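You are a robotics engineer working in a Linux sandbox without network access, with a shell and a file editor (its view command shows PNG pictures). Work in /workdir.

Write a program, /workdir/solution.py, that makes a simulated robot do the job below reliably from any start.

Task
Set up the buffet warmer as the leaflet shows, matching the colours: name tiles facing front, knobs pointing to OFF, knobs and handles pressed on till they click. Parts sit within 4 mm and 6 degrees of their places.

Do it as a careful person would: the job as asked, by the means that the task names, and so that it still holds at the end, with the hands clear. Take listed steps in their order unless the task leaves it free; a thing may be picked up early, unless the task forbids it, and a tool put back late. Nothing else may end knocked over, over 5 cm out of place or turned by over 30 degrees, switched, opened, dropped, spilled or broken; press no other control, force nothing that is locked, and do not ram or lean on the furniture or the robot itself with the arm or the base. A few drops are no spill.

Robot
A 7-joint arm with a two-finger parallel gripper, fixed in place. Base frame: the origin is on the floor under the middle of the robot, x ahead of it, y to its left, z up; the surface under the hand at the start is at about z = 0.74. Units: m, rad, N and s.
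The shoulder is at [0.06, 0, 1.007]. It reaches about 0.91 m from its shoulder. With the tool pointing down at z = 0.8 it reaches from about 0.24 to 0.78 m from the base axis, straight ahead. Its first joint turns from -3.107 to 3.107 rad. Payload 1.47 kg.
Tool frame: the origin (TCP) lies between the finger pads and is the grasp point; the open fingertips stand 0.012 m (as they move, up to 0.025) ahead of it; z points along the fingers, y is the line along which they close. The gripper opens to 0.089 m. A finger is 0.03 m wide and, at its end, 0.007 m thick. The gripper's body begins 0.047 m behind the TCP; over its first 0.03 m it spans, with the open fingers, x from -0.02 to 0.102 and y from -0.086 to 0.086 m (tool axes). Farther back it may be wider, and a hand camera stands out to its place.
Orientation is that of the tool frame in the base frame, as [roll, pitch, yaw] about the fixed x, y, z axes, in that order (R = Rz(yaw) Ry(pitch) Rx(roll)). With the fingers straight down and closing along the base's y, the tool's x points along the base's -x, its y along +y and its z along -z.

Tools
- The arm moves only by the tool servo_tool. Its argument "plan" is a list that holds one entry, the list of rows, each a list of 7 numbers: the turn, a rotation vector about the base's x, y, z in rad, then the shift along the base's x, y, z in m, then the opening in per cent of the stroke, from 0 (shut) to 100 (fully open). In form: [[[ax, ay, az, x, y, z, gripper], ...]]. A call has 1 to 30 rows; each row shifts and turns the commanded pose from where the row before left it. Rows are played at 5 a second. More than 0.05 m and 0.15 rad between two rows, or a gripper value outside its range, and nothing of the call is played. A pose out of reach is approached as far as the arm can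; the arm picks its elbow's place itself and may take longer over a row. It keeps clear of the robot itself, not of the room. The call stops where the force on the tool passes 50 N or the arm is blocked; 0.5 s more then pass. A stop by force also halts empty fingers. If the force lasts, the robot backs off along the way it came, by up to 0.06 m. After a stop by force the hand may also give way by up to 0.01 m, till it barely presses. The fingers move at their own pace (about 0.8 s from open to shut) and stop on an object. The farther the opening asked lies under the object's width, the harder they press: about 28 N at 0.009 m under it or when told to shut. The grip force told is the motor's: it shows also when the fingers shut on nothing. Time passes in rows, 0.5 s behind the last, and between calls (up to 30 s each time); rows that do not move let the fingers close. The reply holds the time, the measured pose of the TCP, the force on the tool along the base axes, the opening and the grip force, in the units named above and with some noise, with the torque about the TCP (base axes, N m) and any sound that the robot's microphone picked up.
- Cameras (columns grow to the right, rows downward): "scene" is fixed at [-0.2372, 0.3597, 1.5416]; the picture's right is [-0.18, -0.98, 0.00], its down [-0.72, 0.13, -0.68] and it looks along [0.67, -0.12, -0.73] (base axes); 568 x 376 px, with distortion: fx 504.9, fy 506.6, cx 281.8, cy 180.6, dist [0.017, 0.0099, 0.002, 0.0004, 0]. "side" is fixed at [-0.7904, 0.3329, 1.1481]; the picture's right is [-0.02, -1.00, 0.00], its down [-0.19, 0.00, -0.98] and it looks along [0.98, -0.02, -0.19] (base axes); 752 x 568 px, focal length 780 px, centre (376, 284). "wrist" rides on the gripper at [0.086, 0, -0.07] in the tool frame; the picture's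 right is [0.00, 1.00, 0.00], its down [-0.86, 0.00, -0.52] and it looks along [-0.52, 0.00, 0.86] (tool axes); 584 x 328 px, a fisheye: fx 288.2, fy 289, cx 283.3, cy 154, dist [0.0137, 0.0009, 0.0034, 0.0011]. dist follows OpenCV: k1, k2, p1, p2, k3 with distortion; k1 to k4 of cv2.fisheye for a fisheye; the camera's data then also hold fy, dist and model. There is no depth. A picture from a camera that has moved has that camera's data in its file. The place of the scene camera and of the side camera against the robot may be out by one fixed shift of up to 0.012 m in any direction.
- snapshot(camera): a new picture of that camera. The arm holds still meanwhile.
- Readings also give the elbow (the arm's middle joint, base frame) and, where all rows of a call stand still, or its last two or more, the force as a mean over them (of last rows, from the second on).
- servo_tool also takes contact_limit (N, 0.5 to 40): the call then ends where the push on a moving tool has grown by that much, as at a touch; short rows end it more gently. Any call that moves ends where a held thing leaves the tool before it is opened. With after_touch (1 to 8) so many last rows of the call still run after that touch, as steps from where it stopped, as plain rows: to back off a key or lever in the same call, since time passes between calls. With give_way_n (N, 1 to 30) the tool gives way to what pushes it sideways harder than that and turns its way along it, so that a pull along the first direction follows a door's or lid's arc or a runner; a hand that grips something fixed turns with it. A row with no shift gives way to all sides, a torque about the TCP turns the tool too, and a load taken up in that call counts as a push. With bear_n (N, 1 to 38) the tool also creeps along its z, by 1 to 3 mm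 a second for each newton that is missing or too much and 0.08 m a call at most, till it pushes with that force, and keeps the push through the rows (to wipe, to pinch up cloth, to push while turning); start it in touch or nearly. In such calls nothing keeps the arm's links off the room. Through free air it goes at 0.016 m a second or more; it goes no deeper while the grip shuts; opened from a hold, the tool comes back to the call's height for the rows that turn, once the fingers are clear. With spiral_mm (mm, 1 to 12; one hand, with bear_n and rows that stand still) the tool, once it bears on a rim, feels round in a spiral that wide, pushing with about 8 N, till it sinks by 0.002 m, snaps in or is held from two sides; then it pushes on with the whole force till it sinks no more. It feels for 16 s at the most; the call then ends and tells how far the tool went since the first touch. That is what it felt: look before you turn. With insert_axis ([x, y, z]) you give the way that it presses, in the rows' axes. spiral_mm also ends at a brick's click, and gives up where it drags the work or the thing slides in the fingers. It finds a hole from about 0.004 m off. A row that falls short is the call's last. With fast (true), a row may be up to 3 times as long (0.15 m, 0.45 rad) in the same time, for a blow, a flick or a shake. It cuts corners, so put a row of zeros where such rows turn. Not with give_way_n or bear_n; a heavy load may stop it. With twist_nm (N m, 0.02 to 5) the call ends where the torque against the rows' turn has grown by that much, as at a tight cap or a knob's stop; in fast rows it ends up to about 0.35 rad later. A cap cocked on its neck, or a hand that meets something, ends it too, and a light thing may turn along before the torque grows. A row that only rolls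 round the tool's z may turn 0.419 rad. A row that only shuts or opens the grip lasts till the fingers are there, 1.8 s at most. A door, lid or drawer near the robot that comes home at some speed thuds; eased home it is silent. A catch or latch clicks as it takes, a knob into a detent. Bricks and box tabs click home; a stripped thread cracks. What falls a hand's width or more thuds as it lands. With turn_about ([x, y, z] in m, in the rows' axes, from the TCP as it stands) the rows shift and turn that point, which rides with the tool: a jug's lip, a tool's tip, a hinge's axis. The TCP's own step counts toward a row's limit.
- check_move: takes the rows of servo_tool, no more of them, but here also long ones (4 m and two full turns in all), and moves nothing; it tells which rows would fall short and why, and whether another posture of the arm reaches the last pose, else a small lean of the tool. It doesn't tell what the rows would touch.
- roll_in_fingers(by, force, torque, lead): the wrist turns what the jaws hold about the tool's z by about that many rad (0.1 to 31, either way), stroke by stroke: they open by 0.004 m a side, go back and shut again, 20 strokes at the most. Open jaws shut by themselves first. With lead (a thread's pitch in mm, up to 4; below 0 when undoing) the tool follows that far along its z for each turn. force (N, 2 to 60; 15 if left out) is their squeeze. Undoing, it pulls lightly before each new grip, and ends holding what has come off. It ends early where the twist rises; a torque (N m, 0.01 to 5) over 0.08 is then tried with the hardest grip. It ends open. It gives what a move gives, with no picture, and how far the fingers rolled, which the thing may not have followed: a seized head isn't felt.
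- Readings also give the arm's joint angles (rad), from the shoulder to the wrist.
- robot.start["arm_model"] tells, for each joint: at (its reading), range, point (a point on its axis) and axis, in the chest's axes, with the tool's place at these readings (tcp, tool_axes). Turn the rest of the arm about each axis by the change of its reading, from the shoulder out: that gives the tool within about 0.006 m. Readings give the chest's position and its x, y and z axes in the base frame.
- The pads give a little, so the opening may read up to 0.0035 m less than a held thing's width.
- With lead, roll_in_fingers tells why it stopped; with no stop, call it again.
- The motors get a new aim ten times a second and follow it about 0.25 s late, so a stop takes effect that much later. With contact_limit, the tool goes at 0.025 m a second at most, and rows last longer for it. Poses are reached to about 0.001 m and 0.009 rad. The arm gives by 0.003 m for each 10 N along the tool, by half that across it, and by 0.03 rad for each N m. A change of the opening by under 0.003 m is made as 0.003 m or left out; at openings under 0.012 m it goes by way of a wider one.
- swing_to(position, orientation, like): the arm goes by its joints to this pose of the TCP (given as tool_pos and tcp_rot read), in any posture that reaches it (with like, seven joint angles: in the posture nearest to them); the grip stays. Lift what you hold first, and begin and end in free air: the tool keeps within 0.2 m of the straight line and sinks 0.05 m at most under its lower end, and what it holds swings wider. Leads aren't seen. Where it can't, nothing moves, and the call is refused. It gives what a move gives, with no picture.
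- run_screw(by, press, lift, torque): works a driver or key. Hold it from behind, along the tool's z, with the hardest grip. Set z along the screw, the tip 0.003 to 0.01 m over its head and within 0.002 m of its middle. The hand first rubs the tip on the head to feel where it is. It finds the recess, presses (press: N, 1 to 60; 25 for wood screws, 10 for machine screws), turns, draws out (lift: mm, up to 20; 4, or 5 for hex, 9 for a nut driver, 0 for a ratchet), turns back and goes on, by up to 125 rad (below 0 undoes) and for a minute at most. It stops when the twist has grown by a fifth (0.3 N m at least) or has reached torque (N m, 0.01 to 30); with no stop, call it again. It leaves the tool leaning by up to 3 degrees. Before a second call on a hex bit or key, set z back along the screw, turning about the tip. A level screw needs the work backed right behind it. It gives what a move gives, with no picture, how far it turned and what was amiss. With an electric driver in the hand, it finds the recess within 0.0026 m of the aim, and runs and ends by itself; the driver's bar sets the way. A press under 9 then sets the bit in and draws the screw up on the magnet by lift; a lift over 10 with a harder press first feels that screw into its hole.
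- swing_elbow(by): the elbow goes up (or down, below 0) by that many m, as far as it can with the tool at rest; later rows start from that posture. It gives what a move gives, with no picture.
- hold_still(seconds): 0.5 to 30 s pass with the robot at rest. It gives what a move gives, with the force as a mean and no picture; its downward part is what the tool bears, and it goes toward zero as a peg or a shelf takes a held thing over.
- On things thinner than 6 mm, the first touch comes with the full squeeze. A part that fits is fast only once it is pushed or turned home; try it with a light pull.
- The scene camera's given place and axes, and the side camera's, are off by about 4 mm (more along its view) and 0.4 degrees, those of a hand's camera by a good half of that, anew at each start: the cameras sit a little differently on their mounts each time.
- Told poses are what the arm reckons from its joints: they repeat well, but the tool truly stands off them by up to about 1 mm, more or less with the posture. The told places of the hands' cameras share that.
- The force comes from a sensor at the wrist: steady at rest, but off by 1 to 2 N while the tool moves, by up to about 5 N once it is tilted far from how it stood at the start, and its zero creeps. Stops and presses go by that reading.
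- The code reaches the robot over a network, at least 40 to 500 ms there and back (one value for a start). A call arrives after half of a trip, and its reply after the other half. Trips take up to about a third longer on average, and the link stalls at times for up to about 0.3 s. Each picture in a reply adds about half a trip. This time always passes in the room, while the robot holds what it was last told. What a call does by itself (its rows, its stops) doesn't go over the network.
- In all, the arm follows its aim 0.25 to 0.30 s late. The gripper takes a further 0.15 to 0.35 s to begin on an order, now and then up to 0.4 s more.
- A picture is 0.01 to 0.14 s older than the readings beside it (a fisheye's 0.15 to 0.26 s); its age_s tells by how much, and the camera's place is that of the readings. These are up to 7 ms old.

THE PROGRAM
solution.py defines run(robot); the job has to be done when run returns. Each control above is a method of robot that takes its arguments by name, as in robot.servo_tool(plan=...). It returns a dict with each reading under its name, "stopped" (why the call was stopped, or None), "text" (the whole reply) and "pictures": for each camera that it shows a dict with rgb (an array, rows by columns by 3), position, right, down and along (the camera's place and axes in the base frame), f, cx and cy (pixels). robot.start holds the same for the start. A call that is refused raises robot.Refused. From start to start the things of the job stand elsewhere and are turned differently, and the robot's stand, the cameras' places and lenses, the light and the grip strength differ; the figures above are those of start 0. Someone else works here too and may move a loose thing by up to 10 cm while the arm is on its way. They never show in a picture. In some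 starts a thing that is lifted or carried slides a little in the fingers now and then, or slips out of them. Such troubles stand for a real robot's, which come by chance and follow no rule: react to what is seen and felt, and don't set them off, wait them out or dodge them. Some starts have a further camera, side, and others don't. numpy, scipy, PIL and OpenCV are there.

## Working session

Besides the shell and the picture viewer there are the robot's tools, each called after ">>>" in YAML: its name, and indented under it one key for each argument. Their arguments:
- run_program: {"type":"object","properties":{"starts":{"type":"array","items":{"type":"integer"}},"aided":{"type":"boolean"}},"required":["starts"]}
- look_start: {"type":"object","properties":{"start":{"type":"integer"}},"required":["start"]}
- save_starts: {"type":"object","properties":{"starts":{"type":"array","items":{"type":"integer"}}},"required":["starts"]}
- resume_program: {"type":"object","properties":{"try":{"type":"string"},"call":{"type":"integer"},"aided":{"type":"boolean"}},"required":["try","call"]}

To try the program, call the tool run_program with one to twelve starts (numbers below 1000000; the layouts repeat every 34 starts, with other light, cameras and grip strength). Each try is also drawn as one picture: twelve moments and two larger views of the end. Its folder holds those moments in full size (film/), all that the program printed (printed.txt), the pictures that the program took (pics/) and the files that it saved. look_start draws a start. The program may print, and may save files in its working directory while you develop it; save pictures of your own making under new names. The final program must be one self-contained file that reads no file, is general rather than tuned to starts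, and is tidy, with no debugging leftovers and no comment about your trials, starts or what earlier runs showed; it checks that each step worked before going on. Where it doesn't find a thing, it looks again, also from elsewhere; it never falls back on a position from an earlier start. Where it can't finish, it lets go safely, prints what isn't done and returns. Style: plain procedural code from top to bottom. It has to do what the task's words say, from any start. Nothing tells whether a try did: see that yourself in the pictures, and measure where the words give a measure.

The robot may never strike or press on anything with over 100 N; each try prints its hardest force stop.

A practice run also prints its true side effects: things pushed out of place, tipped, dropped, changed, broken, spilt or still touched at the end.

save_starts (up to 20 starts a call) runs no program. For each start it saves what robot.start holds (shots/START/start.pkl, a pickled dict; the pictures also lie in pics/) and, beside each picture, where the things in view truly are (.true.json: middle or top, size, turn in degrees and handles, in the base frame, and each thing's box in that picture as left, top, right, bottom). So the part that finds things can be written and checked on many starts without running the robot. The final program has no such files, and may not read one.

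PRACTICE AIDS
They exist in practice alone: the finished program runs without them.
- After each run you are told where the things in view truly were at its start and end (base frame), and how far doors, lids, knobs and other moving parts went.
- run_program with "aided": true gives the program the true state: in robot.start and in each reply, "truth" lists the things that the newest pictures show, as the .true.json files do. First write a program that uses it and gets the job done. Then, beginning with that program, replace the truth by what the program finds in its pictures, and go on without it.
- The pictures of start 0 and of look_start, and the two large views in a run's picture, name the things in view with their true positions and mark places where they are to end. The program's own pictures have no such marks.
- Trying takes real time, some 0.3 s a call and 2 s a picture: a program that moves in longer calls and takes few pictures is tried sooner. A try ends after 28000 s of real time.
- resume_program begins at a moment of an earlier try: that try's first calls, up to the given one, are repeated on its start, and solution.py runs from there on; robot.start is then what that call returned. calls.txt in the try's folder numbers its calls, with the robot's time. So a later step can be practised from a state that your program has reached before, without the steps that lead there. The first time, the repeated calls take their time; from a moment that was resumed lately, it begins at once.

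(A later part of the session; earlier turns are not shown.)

```bash
cd /workdir; cat src/h_work.py; cat dev/hooks.py dev/none.py
```

```text
# ---------------------------------------------------------------- taking

def middle(part):
    points = carry(part.pose, part_points(part.kind))
    return (points.min(0) + points.max(0)) / 2


def settle(goal):
    """Go to a pose close by, and take out what is left of the way after that."""
    for _ in range(2):
        step, turn = difference(S.tool, goal)
        if np.linalg.norm(step) > 0.0004 or np.linalg.norm(turn) > 0.004:
            arrived(glide(goal, pace=0.015, rest=1))


def shows(part, view):
    """How well a picture bears out both the ends and the sides of a part. A spoon's thin ends hardly show from above."""
    along = unit(part.pose[:3, 0] * [1, 1, 0])
    ends, sides = borne_out(part, view, along), borne_out(part, view, np.cross(UP, along))
    return (ends + sides) / 2 if part.kind == "spoon" else min(ends, sides)


def measure(part, views):
    """Correct the pose of a part at rest by some pictures, the last of which must show it there."""
    starts = [part.pose @ pose((shift, 0, 0)) for shift in ((0, -0.004, 0.004) if part.kind == "handle" else (0,))]
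    best_fit(part, views, starts, (0.004, 0.004, 0, 0, 0, 0.15 * (part.kind in LONG)), (12, 6, 3, 2))
    if shows(part, views[-1]) < 0.15:
        lose(part, "it is not where it was")


def examine(part):
    """Measure a part from close by. Returns the picture."""
    view = look(middle(part), 0.18, lean=0.6 * (part.kind in LONG and part.pose[2, 2] > 0.9))
    measure(part, [view])
    if part.kind == "knob" and not read_pointer(part, [view]):
        lose(part, "its pointer does not show")
    return view


def withdraw():
    """Open the fingers a little and draw them back."""
    if S.held is not None:
        S.held.pose, S.held = S.tool @ S.in_hand, None
    set_gap(max(S.gap, S.grip.width + PLAY_TO_LET_GO))
    arrived(glide(S.tool @ BACK_OFF, pace=0.015, rest=1))


def take(plan, view):
    """Grip a part that was examined in a picture, and lift it."""
    part, station, S.grip = plan.part, plan.stations[0], plan.grip
    hold, planned = np.linalg.inv(part.pose) @ station.tool, part.pose
    set_gap(S.grip.width + PLAY_TO_TAKE)
    travel(station.tool @ BACK_OFF, station.back)
    measure(part, [view, snapshot()])
    if np.linalg.norm(difference(planned, part.pose)[0]) > 0.005:
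        raise Failed("it has moved")
    settle(part.pose @ hold @ pose((0, 0, -0.045)))
    if not glide(part.pose @ hold, contact_limit=6)["stopped"]:
        settle(part.pose @ hold)
        set_gap(0)
    if S.opening > 0 or abs(S.gap - S.grip.width) > 0.004:
        withdraw()
        lose(part, "the fingers did not get hold of it")
    S.held, S.taken_from = part, part.pose
    S.in_hand = S.as_gripped = np.linalg.inv(S.grip.tool)
    if part.racked and not any(np.allclose(rack.pose, part.pose, atol=0.02) for rack in parts_of(part.kind + " rack", None)):
        S.things.append(new_thing(part.kind + " rack", part.pose))
    S.from_rack, part.racked = part.racked, False
    top = shifted(S.tool, LIFTS[part.kind] * UP)
    stopped = any(glide(goal, pace, contact_limit=9)["stopped"] for goal, pace in ((shifted(S.tool, 0.005 * UP), 0.001), (top, 0.005)))
    check_grip()
    if stopped:
        withdraw()
        raise Failed("it does not come free")


# ---------------------------------------------------------------- setting down

# How far under the rim of its seat each part sits, and its play there.
FITS = {"handle": (0.009, 0.0015), "knob": (0.01, 0.0013), "crock": (0.045, 0.003), "lid": (0.006, 0.0025),
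        "tile": (0.011, 0.002), "spoon": (0.034, 0.002)}
GIVE = 0.00015  # how far the arm gives sideways for each newton
# Where to feel for a seat, in steps of the play: at its middle, on its rim, at its middle again, then all around.
TAPS = [(0, 0), (0, 2.6), (0, 0)] + [(radius * np.cos(angle), radius * np.sin(angle)) for radius, count in ((1, 6), (1.9, 12), (2.8, 16))
                                     for angle in np.arange(count) * 2 * np.pi / count]


def measure_in_hand(view):
    """Find out how the held part lies between the fingers now: it may have slid toward their tips."""
    part, slides, supports = S.held, np.arange(0, 0.026, 0.001), []
    for slide in slides:
        part.pose = S.tool @ pose((0, 0, slide)) @ S.as_gripped
        supports.append(borne_out(part, view, S.tool[:3, 2]) - 2 * slide - 0.05 * (slide > 0.0015))
    part.pose = S.tool @ pose((0, 0, slides[np.argmax(supports)])) @ S.as_gripped
    fit(part, [view], (0.001, 0, 0.001, 0, 0.02, 0), (4, 3, 2), S.tool @ pose((0, 0, fingertip(S.gap) - 0.01)))
    S.in_hand = np.linalg.inv(S.tool) @ part.pose


def carry_over(targets):
    """Carry the held part to above one of some poses and measure it there. Returns that pose and the picture."""
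    lift = LIFTS[S.held.kind] + HOVER
    hold = SimpleNamespace(tool=np.linalg.inv(S.as_gripped), width=S.grip.width, cost=0)
    plan = plan_stops(S.held, [hold], [(targets, PLAY_TO_LET_GO, lift)])
    if plan is None:
        raise Failed("the hand has no room at its place")
    travel(shifted(plan.stations[0].tool, lift * UP), plan.stations[0].above)
    view = snapshot()
    measure_in_hand(view)
    return plan.stations[0].tool @ S.as_gripped, view


def touch_down(goal):
    """Bring the held part over a pose and lower it till it touches. Returns how far above that pose it then is."""
    tool = goal @ np.linalg.inv(S.in_hand)
    settle(shifted(tool, (S.tool[2, 3] - tool[2, 3]) * UP))
    glide(shifted(tool, -0.012 * UP), pace=0.002, contact_limit=3)
    check_grip()
    return S.tool[2, 3] - tool[2, 3]


def lower_into(seat):
    """Lower the held part into a seat, feeling around for it where it lands on the rim.

    A part that has slid in the fingers touches early. So it counts as in only when it is well under the least
    height that the rim can have, or under a height at which it has touched before.
    """
    depth, step = FITS[S.held.kind]
    rim = depth - ((S.tool @ S.as_gripped)[2, 3] - (S.tool @ S.in_hand)[2, 3])
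    across = frame((0, 0, 0), UP, np.cross(S.tool[:3, 1], UP))
    for count, (x, y) in enumerate(TAPS):
        above = touch_down(shifted(seat, carry(across, step * np.array([x, y, 0]))))
        if above < rim - depth / 2:
            return
        rim = max(rim, above)
        clear = rim if count else max(rim, min(above, 0.015) + depth)
        arrived(glide(shifted(S.tool, (clear + 0.004 - above) * UP), rest=1))
    raise Failed("it does not go into its seat")


def press(forces):
    """Press down ever harder till there is a click or the fingers slide, easing off the sideways push that comes with it."""
    start, zero, ease = S.tool[2, 3], S.force, np.zeros(6)
    for force in forces:
        play([ease / 2] * 2 + [np.zeros(6)] * 4, bear_n=force, insert_axis=[0, 0, -1])
        if S.clicked or S.tool[2, 3] < start - 0.005:
            break
        ease[3:5] = GIVE * (S.force - zero)[:2]
    if force > 5:
        play([np.zeros(6)] * 4, bear_n=2, insert_axis=[0, 0, -1])


def press_on_top(part):
    """Press a part home with the shut fingers."""
    set_gap(0)
    start, top = S.tool, part.pose[:3, 3] + 2 * (middle(part) - part.pose[:3, 3])
    edge = carry(S.tool, np.array([np.clip(-0.15 * S.tool[2, 0], -0.015, 0.015), 0, fingertip(0)]))
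    settle(shifted(start, top - edge + 0.02 * UP))
    glide(shifted(start, top - edge - 0.005 * UP), pace=0.002, contact_limit=3)
    press((10, 16, 22, 28, 36))
    arrived(glide(shifted(S.tool, 0.02 * UP)))
    arrived(glide(start, rest=1))


def as_seen(seat, view):
    """Where a seat on the warmer is by a picture from close by, as far as that picture can be trusted."""
    known = S.warmer.pose
    support = fit(S.warmer, [view], (0.0015, 0.0015, 0.0005, 0, 0, 0.003), (6, 3, 2))
    seen = between(known, S.warmer.pose, ramp(support, 0.5, 0.75))
    S.warmer.pose = between(known, seen, 0.3)
    return seen @ np.linalg.inv(known) @ seat


def sits(part, seat, views):
    """Measure a part that was set into a seat. Returns whether it sits there, straight and all the way down."""
    part.pose = seat
    wanted = middle(part)
    starts = [seat @ pose(turn=(lean, 0, 0)) for lean in ((0, -0.1, 0.1, -0.22, 0.22) if part.kind in ("tile", "spoon") else (0,))]
    support = best_fit(part, views, starts, (0.002, 0.002, 0.002, 0.04, 0.04, 0.06 * (part.kind in LONG)), (8, 4, 2), seat)
    return (support > 0.12 and np.linalg.norm(middle(part) - wanted) < 0.0038
            and np.linalg.norm(difference(seat, part.pose)[1]) < np.radians(5))


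def put(place):
    """Set the held part into its place on the warmer and check that it sits there."""
    part = S.held
    seat = as_seen(*carry_over(same_poses(part.kind, S.warmer.pose @ place)))
    S.clicked = False
    lower_into(seat)
    press((8, 13, 17, 21, 25) if part.kind in CLICKING else (5,))
    withdraw()
    part.pose = seat
    if part.kind in CLICKING and not S.clicked:
        press_on_top(part)
        if not S.clicked:
            raise Failed("it does not click")
    if not sits(part, seat, [snapshot()]) and part.kind not in CLICKING:
        raise Failed("it does not sit right")
    part.place = place


def put_back():
    """Put the held part back where it was taken."""
    part = S.held
    spot, _ = carry_over(same_poses(part.kind, S.taken_from))
    if S.from_rack:
        lower_into(spot)
    else:
        touch_down(spot)
    withdraw()
    part.racked = S.from_rack


def set_aside(part, grips, spots, drop=0.0):
    """Move a part to one of some spots, letting go of it `drop` above. Returns False if no grip serves for that."""
    view, targets = examine(part), [shifted(spot, drop * UP) for spot in spots]
    plan = plan_move(part, grips, targets)
    if plan is None:
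        return False
    take(plan, view)
    target, _ = carry_over(targets)
    touch_down(target)
    arrived(glide(shifted(S.tool, 0.001 * UP)))
    withdraw()
    part.pose = shifted(target, -drop * UP)
    return True


def stand_up(handle):
    """Stand a handle that lies on its side between two wells of the warmer; lay it there first if it is hemmed in."""
    spots = [S.warmer.pose @ pose((x, 0, 0.076), np.radians(turn) * UP) for x in (-0.0625, 0.0625) for turn in (90, 270)]
    standing = [spot @ spin(turn) for spot in spots for turn in (0, -0.3, 0.3)]
    if set_aside(handle, LEG_GRIPS, standing, drop=0.007):
        return
    plan = plan_move(handle, LEG_GRIPS, [shifted(spot, 0.007 * UP) for spot in standing], [spot @ ON_SIDE for spot in spots])
    if not (plan and set_aside(handle, BAR_GRIPS, [plan.stations[0].tool @ np.linalg.inv(plan.grip.tool)])
            and set_aside(handle, LEG_GRIPS, standing, drop=0.007)):
        raise Failed("it cannot be stood up")


# ---------------------------------------------------------------- the job

SEATS = {"knob": (30, -95, 32), "crock": (0, 0, 25), "lid": (0, 0, 95.5), "tile": (-27, -95, 32), "spoon": (0, 74, 40)}


def steps(order):
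    """The kind, colour and place (in the warmer's frame) of each part, in the leaflet's order."""
    jobs = [("handle", None, pose((x, 0, 0.076), (0, 0, np.pi / 2))) for x in (-0.2, 0.2)]
    for kind, seat in SEATS.items():
        jobs += [(kind, colour if kind in ("crock", "tile", "spoon") else None, pose(np.add(seat, (x, 0, 0)) / 1000))
                 for x, colour in zip(WELLS, order)]
    return jobs


def fetch(kind, colour, place):
    """Pick up a part for a place."""
    seat = S.warmer.pose @ place
    loose = sorted((part for part in parts_of(kind, colour) if part.place is None),
                   key=lambda part: np.linalg.norm(part.pose[:3, 3] - seat[:3, 3]))
    if not loose:
        raise Failed("it was not found")
    upright, targets = [part for part in loose if part.pose[2, 2] > 0.9], same_poses(kind, seat)
    part = (upright or loose)[0]
    if not upright:
        stand_up(part)
    elif len(upright) > 1 and np.linalg.norm(part.pose[:3, 3] - seat[:3, 3]) > 0.03:
        plans = [plan for plan in (plan_move(each, GRIPS[kind], targets) for each in upright) if plan]
        part = min(plans, key=lambda plan: plan.cost).part if plans else part
    view = examine(part)
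    plan = plan_move(part, GRIPS[kind], targets)
    if plan is None:
        raise Failed("no grip reaches both it and its place")
    take(plan, view)


def let_go():
    """Put down what the hand holds: back where it was taken or, failing that, where it is."""
    for put_down in (put_back, lambda: (glide(shifted(S.tool, (TABLE_HEIGHT - S.tool[2, 3]) * UP), 0.005, contact_limit=4), withdraw())):
        try:
            if S.held is not None:
                put_down()
        except Failed as why:
            print(f"putting down: {why}")


def do_step(kind, colour, place):
    """Bring a part to its place, starting over after a mishap. Returns whether it is there."""
    carried = 0
    for _ in range(5):
        try:
            if carried:
                check_warmer()
            if S.held is not None and carried > 1:
                S.grip.cost += 1
                put_back()
            if S.lost_at is not None:
                search_again()
            if S.held is None:
                carried = 0
                fetch(kind, colour, place)
            carried += 1
            put(place)
            return True
        except Failed as why:
            print(f"{colour or 'a'} {kind}: {why}")
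    let_go()
    return False


def filled(place):
    return any(part.place is place for part in S.things)


def inspect():
    """Look over the lids, tiles and spoons on the warmer; those that do not sit right count as loose again."""
    views = [look(carry(S.warmer.pose, np.array([x, y, 0.08])), 0.27, lean)
             for x, y, lean in ((-0.12, -0.04, 0.5), (0.12, -0.04, 0.5), (0.1, 0.02, 0), (-0.1, 0.02, 0))]
    for part in S.things:
        if part.place is not None and part.kind in ("lid", "tile", "spoon") and not sits(part, S.warmer.pose @ part.place, views):
            print(f"{part.colour or 'a'} {part.kind}: it no longer sits right")
            part.place = None


def run(robot):
    jobs, views = steps(COLOURS), begin(robot)
    home = S.tool, S.joints
    try:
        learn_parts(learn_scene(views))
        for _ in range(3):
            for number, (kind, colour, place) in enumerate(jobs):
                if not filled(place) and (kind != "lid" or filled(jobs[number - len(WELLS)][2])):
                    if not do_step(kind, colour, place) and STOP_EARLY:
                        return
            inspect()
            if all(filled(place) for _, _, place in jobs):
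                break
        travel(*home)
    except (Failed, robot.Refused) as why:
        print(f"stopped: {why}")
        let_go()
    missing = [f"{colour or 'a'} {kind}" for kind, colour, place in jobs if not filled(place)]
    print("not done: " + ", ".join(missing) if missing else "the warmer is set up")


import pickle,re,os
np.set_printoptions(precision=1,suppress=True,linewidth=190)
_LOG=open('log.txt','w',buffering=1); _N=[0]; _V=[]
def log(*a): print(*a,file=_LOG)
_print=print
def print(*a,**k):
    if 'file' not in k: _print(*a,file=_LOG)
    _print(*a,**k)
def rel(T,F=None):
    X=np.linalg.inv(S.warmer.pose if F is None else F)@T
    return '%s r%s'%(X[:3,3]*1e3,np.degrees(Rotation.from_matrix(X[:3,:3]).as_rotvec()))
_play=play
def play(rows,**o):
    a=S.tool; r=_play(rows,**o); _N[0]+=1
    if o and o.get('contact_limit') not in (3,6,9) and o.get('bear_n') not in(2,) or r['stopped'] and o.get('contact_limit')!=3 or 'heard' in r['text'] or len(rows)==2 and S.opening==0 and not np.any(rows):
        extra=[l for l in r['text'].split('\n') if not re.match(r'(time_s|tool_pos|tcp_rot|force:|moment|finger_gap|grip_force|joint angles|elbow|chest|joints allow|mean force|stopped in|truth)',l)]
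        log('    t%.0f play'%r['time_s'],o,'asked',np.sum(rows,0)[3:]*1e3,'went',(S.tool[:3,3]-a[:3,3])*1e3,'F',S.force,'gap %.1f'%(S.gap*1e3),'|',(r['stopped'] or '')[:60],' '.join(extra)[:260])
    return r
_fit=fit; _QUIET=False; _LAST=[]
def fit(thing,views,*a,**k):
    P=thing.pose; s=_fit(thing,views,*a,**k)
    if _QUIET: _LAST.append(s); return s
    if len(views)<3 and getattr(S,'leaflet',None) is not None:
        F=S.tool if thing is S.held else S.warmer.pose; d,t=difference(P,thing.pose)
        log('    v%d fit %s %.2f'%(len(_V)-1,thing.kind,s),'d',d@F[:3,:3]*1e3,'t',np.degrees(t@F[:3,:3]),'in hand' if thing is S.held else rel(thing.pose))
        if _V: _V[-1].fits.append((thing.kind,thing.colour,P,thing.pose))
    return s
_snapshot=snapshot
def snapshot(camera='wrist'):
    v=_snapshot(camera)
    c=SimpleNamespace(**{k:x for k,x in vars(v).items() if k not in('smooth','paint','lit','open','fingers')})
    c.things=[SimpleNamespace(**vars(t),is_held=t is S.held) for t in S.things]; c.mount_error=S.mount_error; c.fits=[]; c.held=None if S.held is None else (S.held.kind,S.in_hand); _V.append(c)
    return v
def save_views(): pickle.dump((_V,S.mount),open('views.pkl','wb'))
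STOP_EARLY=True
class _Robot:
    def __init__(s,r): s.r=r
    def __getattr__(s,k): return getattr(s.r,k)
    def swing_to(s,**k):
        a=S.joints; q=np.array(k['like'])
        try: r=s.r.swing_to(**k)
        except s.r.Refused as e: log('    swing refused',a,q,np.array(k['position'])*1e3,str(e)[:200]); raise
        if abs(np.array(r['joint angles'])-q).max()>.3: log('    swing ended in',np.array(r['joint angles']),'wanted',q)
        return r
_note=note; _TRUE={}
def note(r):
    S.reply=r; _note(r)
    for t in r.get('truth') or []:
        L=_TRUE.setdefault(t['name'],[]); c=np.array(t['centre'])
        if np.linalg.norm(c-S.tool[:3,3])<.11 and S.gap<.05 and S.opening==0: continue
        if not any(np.linalg.norm(c-x)<.004 for x in L):
            if r['time_s']>70 or L and not any(k in t['name'] for k in('knob','lid')): log('    t%.0f NEWPOS'%r['time_s'],t['name'],c*1e3,'tilt',t['tilt'],'yaw',t['yaw'],'tool',S.tool[:3,3]*1e3,'was',[x*1e3 for x in L[-3:] if np.linalg.norm(c-x)<.15])
            L.append(c)
    return r
def true_of(part,r=None):
    T=(r or S.reply).get('truth') or []
    T=[t for t in T if part.kind==t['name'].split()[-1] and (part.colour is None or part.colour in t['name'])]
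    if not T: return None
    mid=carry(part.pose,np.array([0,-.0225*(part.kind=='warmer'),dict(knob=10,crock=38,lid=23.5,tile=22,spoon=64,warmer=43)[part.kind]/1e3]))
    t=min(T,key=lambda t:np.linalg.norm(t['centre']-mid))
    return t,np.array(t['centre'])-mid,(t['yaw']-np.degrees(heading(part.pose[:,0]))+180)%360-180
def versus(part,tag,F):
    x=true_of(part)
    if x: log('      TRUE %s-est'%tag,x[1]@F[:3,:3]*1e3,'yaw %.1f tilt'%x[2],x[0]['tilt'])
_mih=measure_in_hand
def measure_in_hand(view):
    r=_mih(view); log('      slid',(S.in_hand[:3,3]-S.as_gripped[:3,3])*1e3); play([np.zeros(6)]) if 'truth' in S.reply else 0; versus(S.held,'in hand',S.tool); return r
_take=take
def take(plan,view):
    p=plan.part; log('t%.0f TAKE'%S.reply['time_s'],p.kind,p.colour,'cost %.1f'%plan.cost,'w%.0f'%(plan.grip.width*1e3),'grip z',plan.grip.tool[:3,2],'x',plan.grip.tool[:3,0],'at',rel(p.pose),plan.stations[0].back); _take(plan,view)
_put=put
def put(place):
    p=S.held
    try: _put(place)
    finally:
        if S.held is None and 'truth' in S.reply:
            play([np.zeros(6)]); X=p.pose; p.pose=S.warmer.pose@place; versus(p,'placed',S.warmer.pose); p.pose=X
_td=touch_down
def touch_down(goal):
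    r=_td(goal); log('      above %.1f'%(r*1e3),'F',S.force,'off',difference(goal@np.linalg.inv(S.in_hand),S.tool)[0][:2]*1e3); return r
_lp=learn_parts
def learn_parts(views):
    _lp(views); log('t%.0f known'%S.reply['time_s'],' '.join('%s:%.2f'%(t.kind,getattr(t,'merit',0)) for t in S.things),'mount',rel(S.mount_error,np.eye(4)))
_bf=best_fit
def best_fit(thing,views,starts,*o):
    global _QUIET
    if _QUIET or len(starts)==1: return _bf(thing,views,starts,*o)
    _QUIET=True; s=_bf(thing,views,starts,*o); _QUIET=False; d,t=difference(starts[0],thing.pose); F=S.warmer.pose
    log('    v%d fit %s %.2f'%(len(_V)-1,thing.kind,s),'d',d@F[:3,:3]*1e3,'t',np.degrees(t@F[:3,:3]),rel(thing.pose),np.array(_LAST)*100); _LAST.clear()
    _V[-1].fits.append((thing.kind,thing.colour,starts[0],thing.pose)); return s
_shows=shows
def shows(part,view):
    r=_shows(part,view); log('      shows %.2f'%r); return r
_sits=sits
def sits(part,seat,views):
    global _QUIET
    _QUIET=True; r=_sits(part,seat,views); _QUIET=False; X=part.pose; s=max(_LAST); _LAST.clear(); _V[-1].fits.append((part.kind,part.colour,seat,X))
    m=middle(part); part.pose=seat; w=middle(part); part.pose=X
    log('    v%d SITS'%(len(_V)-1),part.kind,part.colour,r,'%.2f'%s,(m-w)@S.warmer.pose[:3,:3]*1e3,np.degrees(difference(seat,X)[1])@S.warmer.pose[:3,:3])
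    if part.kind=='knob': part.pose=seat; ok=read_pointer(part,views); log('      pointer',ok,'%.1f'%np.degrees(difference(seat,part.pose)[1][2])); part.pose=X
    return r
_run=run
def run(robot):
    try: _run(_Robot(robot))
    finally: save_views()
```

>>> run_program:
  starts: [3,6,12,19,17,15,27,41,20,30,2,47]
  aided: true

```text
start 3: the program ran to its end; ended at 395 s after 186 calls; force stops 0; side effects: none; picture: runs/016_start3/film.png
truly, at the start (base frame, m): buffet warmer middle [0.547, 0.37, 0.783], turned -46.0 degrees; yellow crock middle [0.251, 0.512, 0.778], turned -114.0 degrees; crock lid middle [0.588, 0.001, 0.763], turned 45.0 degrees; yellow name tile middle [0.37, 0.201, 0.774], turned -42.0 degrees; yellow buffet spoon middle [0.493, 0.047, 0.816], turned -41.0 degrees; red crock middle [0.304, 0.646, 0.778], turned 126.0 degrees; crock lid middle [0.759, -0.092, 0.763], turned 140.0 degrees; red name tile middle [0.258, 0.301, 0.774], turned -42.0 degrees; red buffet spoon middle [0.448, 0.086, 0.816], turned -41.0 degrees; green crock middle [0.161, 0.409, 0.778], turned -143.0 degrees; crock lid middle [0.714, 0.035, 0.763], turned 45.0 degrees; green name tile middle [0.314, 0.251, 0.774], turned -42.0 degrees; green buffet spoon middle [0.403, 0.126, 0.816], turned -41.0 degrees; white heat knob middle [0.273, 0.396, 0.75], turned -22.0 degrees; white heat knob middle [0.317, 0.346, 0.75], turned -104.0 degrees; white heat knob middle [0.375, 0.285, 0.75], turned 8.0 degrees
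truly, at the end (base frame, m): buffet warmer middle [0.547, 0.37, 0.783], turned -46.0 degrees; yellow crock middle [0.251, 0.512, 0.778], turned -114.0 degrees; crock lid middle [0.588, 0.001, 0.763], turned 45.0 degrees; yellow name tile middle [0.37, 0.201, 0.774], turned -42.0 degrees; yellow buffet spoon middle [0.493, 0.047, 0.816], turned -41.0 degrees; red crock middle [0.304, 0.646, 0.778], turned 126.0 degrees; crock lid middle [0.759, -0.092, 0.763], turned 140.0 degrees; red name tile middle [0.258, 0.301, 0.774], turned -42.0 degrees; red buffet spoon middle [0.448, 0.086, 0.816], turned -41.0 degrees; green crock middle [0.161, 0.409, 0.778], turned -143.0 degrees; crock lid middle [0.714, 0.035, 0.763], turned 45.0 degrees; green name tile middle [0.314, 0.251, 0.774], turned -42.0 degrees; green buffet spoon middle [0.403, 0.126, 0.816], turned -41.0 degrees; white heat knob middle [0.273, 0.396, 0.75], turned -22.0 degrees; white heat knob middle [0.317, 0.346, 0.75], turned -104.0 degrees; white heat knob middle [0.375, 0.285, 0.75], turned 8.0 degrees
a handle: it is not where it was
a handle: it was not found
a handle: it was not found
a handle: it was not found
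a handle: it was not found

start 6: the program ran to its end; ended at 308 s after 161 calls; force stops 0; side effects: none; picture: runs/016_start6/film.png
truly, at the start (base frame, m): buffet warmer middle [0.704, 0.275, 0.783], turned -44.0 degrees; yellow crock middle [0.428, 0.454, 0.778], turned -166.0 degrees; crock lid middle [0.753, -0.055, 0.763], turned 43.0 degrees; yellow name tile middle [0.457, 0.142, 0.774], turned -48.0 degrees; yellow buffet spoon middle [0.631, -0.026, 0.816], turned -44.0 degrees; red crock middle [0.542, 0.552, 0.778], turned -114.0 degrees; crock lid middle [0.813, -0.187, 0.763], turned -106.0 degrees; red name tile middle [0.356, 0.253, 0.774], turned -48.0 degrees; red buffet spoon middle [0.588, 0.016, 0.816], turned -44.0 degrees; green crock middle [0.299, 0.355, 0.778], turned 149.0 degrees; crock lid middle [0.91, -0.097, 0.763], turned -137.0 degrees; green name tile middle [0.407, 0.198, 0.774], turned -48.0 degrees; green buffet spoon middle [0.545, 0.057, 0.816], turned -44.0 degrees; white heat knob middle [0.425, 0.31, 0.75], turned -7.0 degrees; white heat knob middle [0.466, 0.255, 0.75], turned -106.0 degrees; white heat knob middle [0.523, 0.208, 0.75], turned 14.0 degrees
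truly, at the end (base frame, m): buffet warmer middle [0.704, 0.275, 0.783], turned -44.0 degrees; yellow crock middle [0.428, 0.454, 0.778], turned -166.0 degrees; crock lid middle [0.753, -0.055, 0.763], turned 43.0 degrees; yellow name tile middle [0.457, 0.142, 0.774], turned -48.0 degrees; yellow buffet spoon middle [0.631, -0.026, 0.816], turned -44.0 degrees; red crock middle [0.542, 0.552, 0.778], turned -114.0 degrees; crock lid middle [0.813, -0.187, 0.763], turned -106.0 degrees; red name tile middle [0.356, 0.253, 0.774], turned -48.0 degrees; red buffet spoon middle [0.588, 0.016, 0.816], turned -44.0 degrees; green crock middle [0.299, 0.355, 0.778], turned 149.0 degrees; crock lid middle [0.91, -0.097, 0.763], turned -137.0 degrees; green name tile middle [0.407, 0.198, 0.774], turned -48.0 degrees; green buffet spoon middle [0.545, 0.057, 0.816], turned -44.0 degrees; white heat knob middle [0.425, 0.31, 0.75], turned -7.0 degrees; white heat knob middle [0.466, 0.255, 0.75], turned -106.0 degrees; white heat knob middle [0.523, 0.208, 0.75], turned 14.0 degrees
a handle: there is no clear way for the arm
a handle: the hand has no room at its place
a handle: the hand has no room at its place
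a handle: there is no clear way for the arm
a handle: the hand has no room at its place

start 12: the program ran to its end; ended at 517 s after 275 calls; force stops 0; side effects: none; picture: runs/016_start12/film.png
truly, at the start (base frame, m): buffet warmer middle [0.591, 0.328, 0.783], turned -44.0 degrees; yellow crock middle [0.258, 0.487, 0.778], turned 156.0 degrees; crock lid middle [0.642, -0.075, 0.763], turned 40.0 degrees; yellow name tile middle [0.376, 0.154, 0.774], turned -48.0 degrees; yellow buffet spoon middle [0.542, 0.013, 0.816], turned -39.0 degrees; red crock middle [0.418, 0.611, 0.778], turned 117.0 degrees; crock lid middle [0.771, -0.177, 0.763], turned -148.0 degrees; red name tile middle [0.276, 0.266, 0.774], turned -48.0 degrees; red buffet spoon middle [0.496, 0.05, 0.816], turned -39.0 degrees; green crock middle [0.165, 0.383, 0.778], turned 27.0 degrees; crock lid middle [0.741, 0.003, 0.763], turned 43.0 degrees; green name tile middle [0.326, 0.21, 0.774], turned -48.0 degrees; green buffet spoon middle [0.449, 0.088, 0.816], turned -39.0 degrees; white heat knob middle [0.311, 0.317, 0.75], turned -42.0 degrees; white heat knob middle [0.361, 0.267, 0.75], turned -127.0 degrees; white heat knob middle [0.394, 0.309, 0.75], turned 6.0 degrees
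truly, at the end (base frame, m): buffet warmer middle [0.591, 0.328, 0.783], turned -44.0 degrees; yellow crock middle [0.258, 0.487, 0.778], turned 156.0 degrees; crock lid middle [0.642, -0.075, 0.763], turned 40.0 degrees; yellow name tile middle [0.376, 0.154, 0.774], turned -48.0 degrees; yellow buffet spoon middle [0.542, 0.013, 0.816], turned -39.0 degrees; red crock middle [0.418, 0.611, 0.778], turned 117.0 degrees; crock lid middle [0.771, -0.177, 0.763], turned -148.0 degrees; red name tile middle [0.276, 0.266, 0.774], turned -48.0 degrees; red buffet spoon middle [0.496, 0.05, 0.816], turned -39.0 degrees; green crock middle [0.165, 0.383, 0.778], turned 27.0 degrees; crock lid middle [0.741, 0.003, 0.763], turned 43.0 degrees; green name tile middle [0.326, 0.21, 0.774], turned -48.0 degrees; green buffet spoon middle [0.449, 0.088, 0.816], turned -39.0 degrees; white heat knob middle [0.311, 0.317, 0.75], turned -42.0 degrees; white heat knob middle [0.361, 0.267, 0.75], turned -127.0 degrees; white heat knob middle [0.394, 0.309, 0.75], turned 6.0 degrees
a handle: it is not where it was
a handle: the fingers did not get hold of it
a handle: it was not found
a handle: it was not found
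a handle: it was not found

start 19: the program ran to its end; ended at 397 s after 194 calls; force stops 0; side effects: none; picture: runs/016_start19/film.png
truly, at the start (base frame, m): buffet warmer middle [0.569, 0.392, 0.783], turned -45.0 degrees; yellow crock middle [0.264, 0.566, 0.778], turned -76.0 degrees; crock lid middle [0.63, 0.022, 0.763], turned 49.0 degrees; yellow name tile middle [0.368, 0.222, 0.774], turned -46.0 degrees; yellow buffet spoon middle [0.528, 0.074, 0.816], turned -52.0 degrees; red crock middle [0.399, 0.646, 0.778], turned -121.0 degrees; crock lid middle [0.843, -0.095, 0.763], turned -154.0 degrees; red name tile middle [0.264, 0.33, 0.774], turned -46.0 degrees; red buffet spoon middle [0.491, 0.121, 0.816], turned -52.0 degrees; green crock middle [0.194, 0.423, 0.778], turned 32.0 degrees; crock lid middle [0.75, 0.071, 0.763], turned 45.0 degrees; green name tile middle [0.316, 0.276, 0.774], turned -46.0 degrees; green buffet spoon middle [0.454, 0.168, 0.816], turned -52.0 degrees; white heat knob middle [0.321, 0.405, 0.75], turned -24.0 degrees; white heat knob middle [0.37, 0.37, 0.75], turned -78.0 degrees; white heat knob middle [0.405, 0.304, 0.75], turned 32.0 degrees
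truly, at the end (base frame, m): buffet warmer middle [0.569, 0.392, 0.783], turned -45.0 degrees; yellow crock middle [0.264, 0.566, 0.778], turned -76.0 degrees; crock lid middle [0.63, 0.022, 0.763], turned 49.0 degrees; yellow name tile middle [0.368, 0.222, 0.774], turned -46.0 degrees; yellow buffet spoon middle [0.528, 0.074, 0.816], turned -52.0 degrees; red crock middle [0.399, 0.646, 0.778], turned -121.0 degrees; crock lid middle [0.843, -0.095, 0.763], turned -154.0 degrees; red name tile middle [0.264, 0.33, 0.774], turned -46.0 degrees; red buffet spoon middle [0.491, 0.121, 0.816], turned -52.0 degrees; green crock middle [0.194, 0.423, 0.778], turned 32.0 degrees; crock lid middle [0.75, 0.071, 0.763], turned 45.0 degrees; green name tile middle [0.316, 0.276, 0.774], turned -46.0 degrees; green buffet spoon middle [0.454, 0.168, 0.816], turned -52.0 degrees; white heat knob middle [0.321, 0.405, 0.75], turned -24.0 degrees; white heat knob middle [0.37, 0.37, 0.75], turned -78.0 degrees; white heat knob middle [0.405, 0.304, 0.75], turned 32.0 degrees
a handle: it is not where it was
a handle: it was not found
a handle: it was not found
a handle: it was not found
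a handle: it was not found

start 17: the program ran to its end; ended at 228 s after 104 calls; force stops 0; side effects: none; picture: runs/016_start17/film.png
truly, at the start (base frame, m): buffet warmer middle [0.622, 0.333, 0.783], turned -47.0 degrees; yellow crock middle [0.378, 0.518, 0.778], turned -106.0 degrees; crock lid middle [0.746, -0.105, 0.763], turned 49.0 degrees; yellow name tile middle [0.442, 0.154, 0.774], turned -44.0 degrees; yellow buffet spoon middle [0.609, 0.042, 0.816], turned -48.0 degrees; red crock middle [0.494, 0.631, 0.778], turned 17.0 degrees; crock lid middle [0.9, -0.192, 0.763], turned -86.0 degrees; red name tile middle [0.334, 0.258, 0.774], turned -44.0 degrees; red buffet spoon middle [0.569, 0.087, 0.816], turned -48.0 degrees; green crock middle [0.281, 0.387, 0.778], turned -11.0 degrees; crock lid middle [0.805, 0.011, 0.763], turned 50.0 degrees; green name tile middle [0.388, 0.206, 0.774], turned -44.0 degrees; green buffet spoon middle [0.529, 0.131, 0.816], turned -48.0 degrees; white heat knob middle [0.382, 0.322, 0.75], turned 8.0 degrees; white heat knob middle [0.424, 0.278, 0.75], turned 93.0 degrees; white heat knob middle [0.489, 0.249, 0.75], turned 24.0 degrees
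truly, at the end (base frame, m): buffet warmer middle [0.622, 0.333, 0.783], turned -47.0 degrees; yellow crock middle [0.378, 0.518, 0.778], turned -106.0 degrees; crock lid middle [0.746, -0.105, 0.763], turned 49.0 degrees; yellow name tile middle [0.442, 0.154, 0.774], turned -44.0 degrees; yellow buffet spoon middle [0.609, 0.042, 0.816], turned -48.0 degrees; red crock middle [0.494, 0.631, 0.778], turned 17.0 degrees; crock lid middle [0.9, -0.192, 0.763], turned -86.0 degrees; red name tile middle [0.334, 0.258, 0.774], turned -44.0 degrees; red buffet spoon middle [0.569, 0.087, 0.816], turned -48.0 degrees; green crock middle [0.281, 0.387, 0.778], turned -11.0 degrees; crock lid middle [0.805, 0.011, 0.763], turned 50.0 degrees; green name tile middle [0.388, 0.206, 0.774], turned -44.0 degrees; green buffet spoon middle [0.529, 0.131, 0.816], turned -48.0 degrees; white heat knob middle [0.382, 0.322, 0.75], turned 8.0 degrees; white heat knob middle [0.424, 0.278, 0.75], turned 93.0 degrees; white heat knob middle [0.489, 0.249, 0.75], turned 24.0 degrees
a handle: it is not where it was
a handle: it is not where it was
a handle: the fingers did not get hold of it
a handle: it is not where it was
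a handle: it is not where it was

start 15: the program ran to its end; ended at 1260 s after 661 calls; force stops 0; side effects: none; picture: runs/016_start15/film.png
truly, at the start (base frame, m): buffet warmer middle [0.507, 0.321, 0.783], turned -47.0 degrees; yellow crock middle [0.226, 0.473, 0.778], turned -56.0 degrees; crock lid middle [0.567, -0.053, 0.763], turned 47.0 degrees; yellow name tile middle [0.301, 0.171, 0.774], turned -46.0 degrees; yellow buffet spoon middle [0.439, 0.027, 0.816], turned -50.0 degrees; red crock middle [0.32, 0.589, 0.778], turned 45.0 degrees; crock lid middle [0.755, -0.133, 0.763], turned -18.0 degrees; red name tile middle [0.196, 0.279, 0.774], turned -46.0 degrees; red buffet spoon middle [0.4, 0.073, 0.816], turned -50.0 degrees; green crock middle [0.135, 0.377, 0.778], turned 124.0 degrees; crock lid middle [0.679, 0.0, 0.763], turned 45.0 degrees; green name tile middle [0.248, 0.225, 0.774], turned -46.0 degrees; green buffet spoon middle [0.362, 0.119, 0.816], turned -50.0 degrees; white heat knob middle [0.253, 0.345, 0.75], turned -21.0 degrees; white heat knob middle [0.292, 0.299, 0.75], turned -82.0 degrees; white heat knob middle [0.334, 0.258, 0.75], turned 6.0 degrees
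truly, at the end (base frame, m): buffet warmer middle [0.507, 0.321, 0.783], turned -47.0 degrees; yellow crock middle [0.436, 0.427, 0.803], turned -71.0 degrees; crock lid middle [0.524, 0.336, 0.859], turned 75.0 degrees; yellow name tile middle [0.349, 0.381, 0.794], turned -47.0 degrees; yellow buffet spoon middle [0.49, 0.478, 0.844], turned -47.0 degrees; red crock middle [0.523, 0.336, 0.803], turned 13.0 degrees; crock lid middle [0.61, 0.246, 0.859], turned 25.0 degrees; red name tile middle [0.435, 0.291, 0.794], turned -47.0 degrees; red buffet spoon middle [0.578, 0.387, 0.844], turned -47.0 degrees; green crock middle [0.609, 0.246, 0.803], turned 62.0 degrees; crock lid middle [0.438, 0.428, 0.859], turned 89.0 degrees; green name tile middle [0.522, 0.199, 0.794], turned -46.0 degrees; green buffet spoon middle [0.664, 0.297, 0.844], turned -46.0 degrees; white heat knob middle [0.561, 0.159, 0.782], turned -45.0 degrees; white heat knob middle [0.475, 0.249, 0.782], turned -47.0 degrees; white heat knob middle [0.389, 0.34, 0.782], turned -46.0 degrees
the warmer is set up

start 27: the program ran to its end; ended at 1207 s after 557 calls; force stops 0; side effects: none; picture: runs/016_start27/film.png
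truly, at the start (base frame, m): buffet warmer middle [0.445, 0.391, 0.783], turned -47.0 degrees; yellow crock middle [0.175, 0.537, 0.778], turned 129.0 degrees; crock lid middle [0.535, -0.034, 0.763], turned 133.0 degrees; yellow name tile middle [0.291, 0.185, 0.774], turned -44.0 degrees; yellow buffet spoon middle [0.412, 0.045, 0.816], turned -46.0 degrees; red crock middle [0.27, 0.641, 0.778], turned 79.0 degrees; crock lid middle [0.713, -0.096, 0.763], turned -62.0 degrees; red name tile middle [0.184, 0.29, 0.774], turned -44.0 degrees; red buffet spoon middle [0.37, 0.088, 0.816], turned -46.0 degrees; green crock middle [0.11, 0.411, 0.778], turned 65.0 degrees; crock lid middle [0.646, 0.025, 0.763], turned 48.0 degrees; green name tile middle [0.237, 0.238, 0.774], turned -44.0 degrees; green buffet spoon middle [0.329, 0.131, 0.816], turned -46.0 degrees; white heat knob middle [0.21, 0.374, 0.75], turned -19.0 degrees; white heat knob middle [0.264, 0.347, 0.75], turned -88.0 degrees; white heat knob middle [0.309, 0.283, 0.75], turned -10.0 degrees
truly, at the end (base frame, m): buffet warmer middle [0.445, 0.391, 0.783], turned -47.0 degrees; yellow crock middle [0.376, 0.498, 0.803], turned 129.0 degrees; crock lid middle [0.462, 0.407, 0.859], turned 177.0 degrees; yellow name tile middle [0.288, 0.454, 0.794], turned -47.0 degrees; yellow buffet spoon middle [0.431, 0.549, 0.844], turned -48.0 degrees; red crock middle [0.462, 0.408, 0.803], turned 61.0 degrees; crock lid middle [0.548, 0.315, 0.859], turned -19.0 degrees; red name tile middle [0.374, 0.362, 0.794], turned -47.0 degrees; red buffet spoon middle [0.516, 0.458, 0.844], turned -47.0 degrees; green crock middle [0.547, 0.315, 0.803], turned 18.0 degrees; crock lid middle [0.377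, 0.499, 0.859], turned 106.0 degrees; green name tile middle [0.459, 0.27, 0.794], turned -47.0 degrees; green buffet spoon middle [0.602, 0.365, 0.844], turned -48.0 degrees; white heat knob middle [0.497, 0.228, 0.782], turned -43.0 degrees; white heat knob middle [0.412, 0.32, 0.782], turned -46.0 degrees; white heat knob middle [0.327, 0.411, 0.782], turned -47.0 degrees
the warmer is set up

start 41: the program ran to its end; ended at 1530 s after 856 calls; force stops 0; side effects: bw spoon green is still touched; picture: runs/016_start41/film.png
truly, at the start (base frame, m): buffet warmer middle [0.618, 0.262, 0.783], turned -44.0 degrees; yellow crock middle [0.351, 0.465, 0.778], turned 47.0 degrees; crock lid middle [0.659, -0.069, 0.763], turned 45.0 degrees; yellow name tile middle [0.436, 0.114, 0.774], turned -39.0 degrees; yellow buffet spoon middle [0.578, -0.031, 0.816], turned -52.0 degrees; red crock middle [0.448, 0.556, 0.778], turned 15.0 degrees; crock lid middle [0.857, -0.161, 0.763], turned 63.0 degrees; red name tile middle [0.32, 0.209, 0.774], turned -39.0 degrees; red buffet spoon middle [0.541, 0.016, 0.816], turned -52.0 degrees; green crock middle [0.238, 0.351, 0.778], turned -100.0 degrees; crock lid middle [0.785, -0.035, 0.763], turned 45.0 degrees; green name tile middle [0.378, 0.162, 0.774], turned -39.0 degrees; green buffet spoon middle [0.504, 0.063, 0.816], turned -52.0 degrees; white heat knob middle [0.369, 0.3, 0.75], turned -40.0 degrees; white heat knob middle [0.408, 0.259, 0.75], turned -97.0 degrees; white heat knob middle [0.457, 0.217, 0.75], turned 25.0 degrees
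truly, at the end (base frame, m): buffet warmer middle [0.618, 0.262, 0.783], turned -44.0 degrees; yellow crock middle [0.546, 0.365, 0.803], turned 33.0 degrees; crock lid middle [0.545, 0.365, 0.859], turned 91.0 degrees; yellow name tile middle [0.459, 0.316, 0.794], turned -44.0 degrees; yellow buffet spoon middle [0.596, 0.419, 0.844], turned -45.0 degrees; red crock middle [0.634, 0.277, 0.803], turned -27.0 degrees; crock lid middle [0.724, 0.19, 0.859], turned 112.0 degrees; red name tile middle [0.549, 0.228, 0.794], turned -44.0 degrees; red buffet spoon middle [0.685, 0.331, 0.844], turned -46.0 degrees; green crock middle [0.724, 0.192, 0.803], turned -131.0 degrees; crock lid middle [0.634, 0.278, 0.859], turned 76.0 degrees; green name tile middle [0.638, 0.141, 0.794], turned -44.0 degrees; green buffet spoon middle [0.153, 0.362, 1.018], turned 46.0 degrees; white heat knob middle [0.679, 0.102, 0.782], turned -46.0 degrees; white heat knob middle [0.5, 0.276, 0.782], turned -42.0 degrees; white heat knob middle [0.589, 0.189, 0.782], turned -43.0 degrees
green crock: it is not where it was
green spoon: it does not go into its seat
green spoon: it is not in the fingers
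green spoon: it was not found
green spoon: it was not found
green spoon: it was not found

start 20: the program ran to its end; ended at 2122 s after 1202 calls; force stops 0; side effects: none; picture: runs/016_start20/film.png
truly, at the start (base frame, m): buffet warmer middle [0.586, 0.467, 0.783], turned -42.0 degrees; yellow crock middle [0.3, 0.622, 0.778], turned 101.0 degrees; crock lid middle [0.604, 0.094, 0.763], turned -121.0 degrees; yellow name tile middle [0.393, 0.33, 0.774], turned -45.0 degrees; yellow buffet spoon middle [0.536, 0.167, 0.816], turned -54.0 degrees; red crock middle [0.43, 0.722, 0.778], turned 46.0 degrees; crock lid middle [0.784, -0.019, 0.763], turned 102.0 degrees; red name tile middle [0.287, 0.437, 0.774], turned -45.0 degrees; red buffet spoon middle [0.501, 0.216, 0.816], turned -54.0 degrees; green crock middle [0.191, 0.511, 0.778], turned 147.0 degrees; crock lid middle [0.737, 0.149, 0.763], turned 50.0 degrees; green name tile middle [0.34, 0.383, 0.774], turned -45.0 degrees; green buffet spoon middle [0.466, 0.265, 0.816], turned -54.0 degrees; white heat knob middle [0.332, 0.5, 0.75], turned 16.0 degrees; white heat knob middle [0.384, 0.435, 0.75], turned -98.0 degrees; white heat knob middle [0.421, 0.384, 0.75], turned 36.0 degrees
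truly, at the end (base frame, m): buffet warmer middle [0.586, 0.467, 0.783], turned -42.0 degrees; yellow crock middle [0.508, 0.568, 0.803], turned 60.0 degrees; crock lid middle [0.695, 0.401, 0.859], turned -132.0 degrees; yellow name tile middle [0.424, 0.515, 0.794], turned -42.0 degrees; yellow buffet spoon middle [0.536, 0.167, 0.816], turned -54.0 degrees; red crock middle [0.599, 0.483, 0.803], turned 18.0 degrees; crock lid middle [0.507, 0.567, 0.859], turned 150.0 degrees; red name tile middle [0.289, 0.437, 0.774], turned -45.0 degrees; red buffet spoon middle [0.501, 0.216, 0.816], turned -54.0 degrees; green crock middle [0.695, 0.402, 0.803], turned 92.0 degrees; crock lid middle [0.6, 0.484, 0.859], turned 83.0 degrees; green name tile middle [0.341, 0.383, 0.774], turned -45.0 degrees; green buffet spoon middle [0.466, 0.265, 0.816], turned -54.0 degrees; white heat knob middle [0.654, 0.31, 0.782], turned -42.0 degrees; white heat knob middle [0.467, 0.476, 0.782], turned -42.0 degrees; white heat knob middle [0.56, 0.393, 0.782], turned -36.0 degrees
a knob: the fingers did not get hold of it
red tile: it does not go into its seat
red tile: it does not go into its seat
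red tile: it does not go into its seat
red tile: it does not go into its seat
red tile: it does not go into its seat

start 30: the program ran to its end; ended at 1565 s after 874 calls; force stops 0; side effects: bw spoon red is still touched; picture: runs/016_start30/film.png
truly, at the start (base frame, m): buffet warmer middle [0.673, 0.334, 0.783], turned -42.0 degrees; yellow crock middle [0.386, 0.489, 0.778], turned 48.0 degrees; crock lid middle [0.673, -0.054, 0.763], turned -42.0 degrees; yellow name tile middle [0.436, 0.154, 0.774], turned -47.0 degrees; yellow buffet spoon middle [0.627, 0.037, 0.816], turned -45.0 degrees; red crock middle [0.477, 0.589, 0.778], turned -17.0 degrees; crock lid middle [0.916, -0.136, 0.763], turned -157.0 degrees; red name tile middle [0.333, 0.264, 0.774], turned -47.0 degrees; red buffet spoon middle [0.585, 0.08, 0.816], turned -45.0 degrees; green crock middle [0.275, 0.409, 0.778], turned 54.0 degrees; crock lid middle [0.809, -0.011, 0.763], turned 42.0 degrees; green name tile middle [0.385, 0.209, 0.774], turned -47.0 degrees; green buffet spoon middle [0.543, 0.122, 0.816], turned -45.0 degrees; white heat knob middle [0.386, 0.361, 0.75], turned -19.0 degrees; white heat knob middle [0.417, 0.285, 0.75], turned 81.0 degrees; white heat knob middle [0.492, 0.27, 0.75], turned 47.0 degrees
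truly, at the end (base frame, m): buffet warmer middle [0.673, 0.334, 0.783], turned -42.0 degrees; yellow crock middle [0.596, 0.435, 0.803], turned 37.0 degrees; crock lid middle [0.596, 0.436, 0.859], turned -9.0 degrees; yellow name tile middle [0.512, 0.382, 0.794], turned -42.0 degrees; yellow buffet spoon middle [0.645, 0.489, 0.844], turned -42.0 degrees; red crock middle [0.689, 0.352, 0.803], turned -44.0 degrees; crock lid middle [0.782, 0.268, 0.859], turned -153.0 degrees; red name tile middle [0.604, 0.299, 0.794], turned -42.0 degrees; red buffet spoon middle [0.13, 0.008, 0.143], turned 139.0 degrees; green crock middle [0.78, 0.267, 0.803], turned 9.0 degrees; crock lid middle [0.687, 0.351, 0.859], turned 75.0 degrees; green name tile middle [0.698, 0.215, 0.794], turned -42.0 degrees; green buffet spoon middle [0.543, 0.122, 0.816], turned -45.0 degrees; white heat knob middle [0.554, 0.344, 0.782], turned -42.0 degrees; white heat knob middle [0.74, 0.177, 0.782], turned -41.0 degrees; white heat knob middle [0.647, 0.261, 0.782], turned -39.0 degrees
a knob: it is not where it was
red spoon: it does not go into its seat
red spoon: there is no clear way for the arm
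red spoon: it is not in the fingers
red spoon: it was not found
red spoon: it was not found

start 2: the program ran to its end; ended at 1323 s after 592 calls; force stops 0; side effects: none; picture: runs/016_start2/film.png
truly, at the start (base frame, m): buffet warmer middle [0.521, 0.324, 0.783], turned 136.0 degrees; yellow crock middle [0.218, 0.491, 0.778], turned 47.0 degrees; crock lid middle [0.546, -0.039, 0.763], turned 41.0 degrees; yellow name tile middle [0.321, 0.168, 0.774], turned -48.0 degrees; yellow buffet spoon middle [0.483, 0.024, 0.816], turned -42.0 degrees; red crock middle [0.334, 0.6, 0.778], turned 3.0 degrees; crock lid middle [0.745, -0.124, 0.763], turned 49.0 degrees; red name tile middle [0.219, 0.279, 0.774], turned -48.0 degrees; red buffet spoon middle [0.439, 0.064, 0.816], turned -42.0 degrees; green crock middle [0.142, 0.371, 0.778], turned -38.0 degrees; crock lid middle [0.679, 0.0, 0.763], turned 45.0 degrees; green name tile middle [0.27, 0.224, 0.774], turned -48.0 degrees; green buffet spoon middle [0.394, 0.104, 0.816], turned -42.0 degrees; white heat knob middle [0.269, 0.348, 0.75], turned -3.0 degrees; white heat knob middle [0.299, 0.288, 0.75], turned -112.0 degrees; white heat knob middle [0.371, 0.246, 0.75], turned -66.0 degrees
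truly, at the end (base frame, m): buffet warmer middle [0.521, 0.323, 0.783], turned 136.0 degrees; yellow crock middle [0.595, 0.221, 0.803], turned 5.0 degrees; crock lid middle [0.415, 0.393, 0.859], turned 87.0 degrees; yellow name tile middle [0.681, 0.271, 0.794], turned 136.0 degrees; yellow buffet spoon middle [0.545, 0.166, 0.844], turned 136.0 degrees; red crock middle [0.505, 0.308, 0.803], turned -25.0 degrees; crock lid middle [0.505, 0.308, 0.859], turned 96.0 degrees; red name tile middle [0.591, 0.357, 0.794], turned 136.0 degrees; red buffet spoon middle [0.454, 0.252, 0.844], turned 136.0 degrees; green crock middle [0.415, 0.394, 0.803], turned -67.0 degrees; crock lid middle [0.596, 0.221, 0.859], turned 61.0 degrees; green name tile middle [0.5, 0.443, 0.794], turned 136.0 degrees; green buffet spoon middle [0.362, 0.339, 0.844], turned 136.0 degrees; white heat knob middle [0.549, 0.396, 0.782], turned 139.0 degrees; white heat knob middle [0.639, 0.31, 0.782], turned 137.0 degrees; white heat knob middle [0.458, 0.483, 0.782], turned 137.0 degrees
the warmer is set up

start 47: the program ran to its end; ended at 1214 s after 565 calls; force stops 0; side effects: none; picture: runs/016_start47/film.png
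truly, at the start (base frame, m): buffet warmer middle [0.68, 0.325, 0.783], turned -46.0 degrees; yellow crock middle [0.379, 0.445, 0.778], turned 45.0 degrees; crock lid middle [0.719, -0.088, 0.763], turned -37.0 degrees; yellow name tile middle [0.468, 0.156, 0.774], turned -38.0 degrees; yellow buffet spoon middle [0.642, -0.014, 0.816], turned -52.0 degrees; red crock middle [0.439, 0.576, 0.778], turned 125.0 degrees; crock lid middle [0.904, -0.129, 0.763], turned -145.0 degrees; red name tile middle [0.35, 0.248, 0.774], turned -38.0 degrees; red buffet spoon middle [0.605, 0.033, 0.816], turned -52.0 degrees; green crock middle [0.26, 0.368, 0.778], turned -14.0 degrees; crock lid middle [0.822, -0.004, 0.763], turned 48.0 degrees; green name tile middle [0.409, 0.202, 0.774], turned -38.0 degrees; green buffet spoon middle [0.569, 0.081, 0.816], turned -52.0 degrees; white heat knob middle [0.421, 0.352, 0.75], turned -21.0 degrees; white heat knob middle [0.441, 0.281, 0.75], turned -106.0 degrees; white heat knob middle [0.493, 0.231, 0.75], turned 33.0 degrees
truly, at the end (base frame, m): buffet warmer middle [0.68, 0.325, 0.783], turned -46.0 degrees; yellow crock middle [0.608, 0.43, 0.803], turned 29.0 degrees; crock lid middle [0.609, 0.431, 0.859], turned 4.0 degrees; yellow name tile middle [0.522, 0.384, 0.794], turned -46.0 degrees; yellow buffet spoon middle [0.662, 0.482, 0.844], turned -46.0 degrees; red crock middle [0.697, 0.341, 0.803], turned 126.0 degrees; crock lid middle [0.784, 0.251, 0.859], turned -132.0 degrees; red name tile middle [0.609, 0.294, 0.794], turned -46.0 degrees; red buffet spoon middle [0.75, 0.392, 0.844], turned -46.0 degrees; green crock middle [0.784, 0.251, 0.803], turned -58.0 degrees; crock lid middle [0.697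, 0.341, 0.859], turned 73.0 degrees; green name tile middle [0.697, 0.204, 0.794], turned -46.0 degrees; green buffet spoon middle [0.837, 0.302, 0.844], turned -46.0 degrees; white heat knob middle [0.649, 0.253, 0.782], turned -47.0 degrees; white heat knob middle [0.562, 0.342, 0.782], turned -45.0 degrees; white heat knob middle [0.736, 0.163, 0.782], turned -46.0 degrees
a lid: it is not in the fingers
the warmer is set up
```

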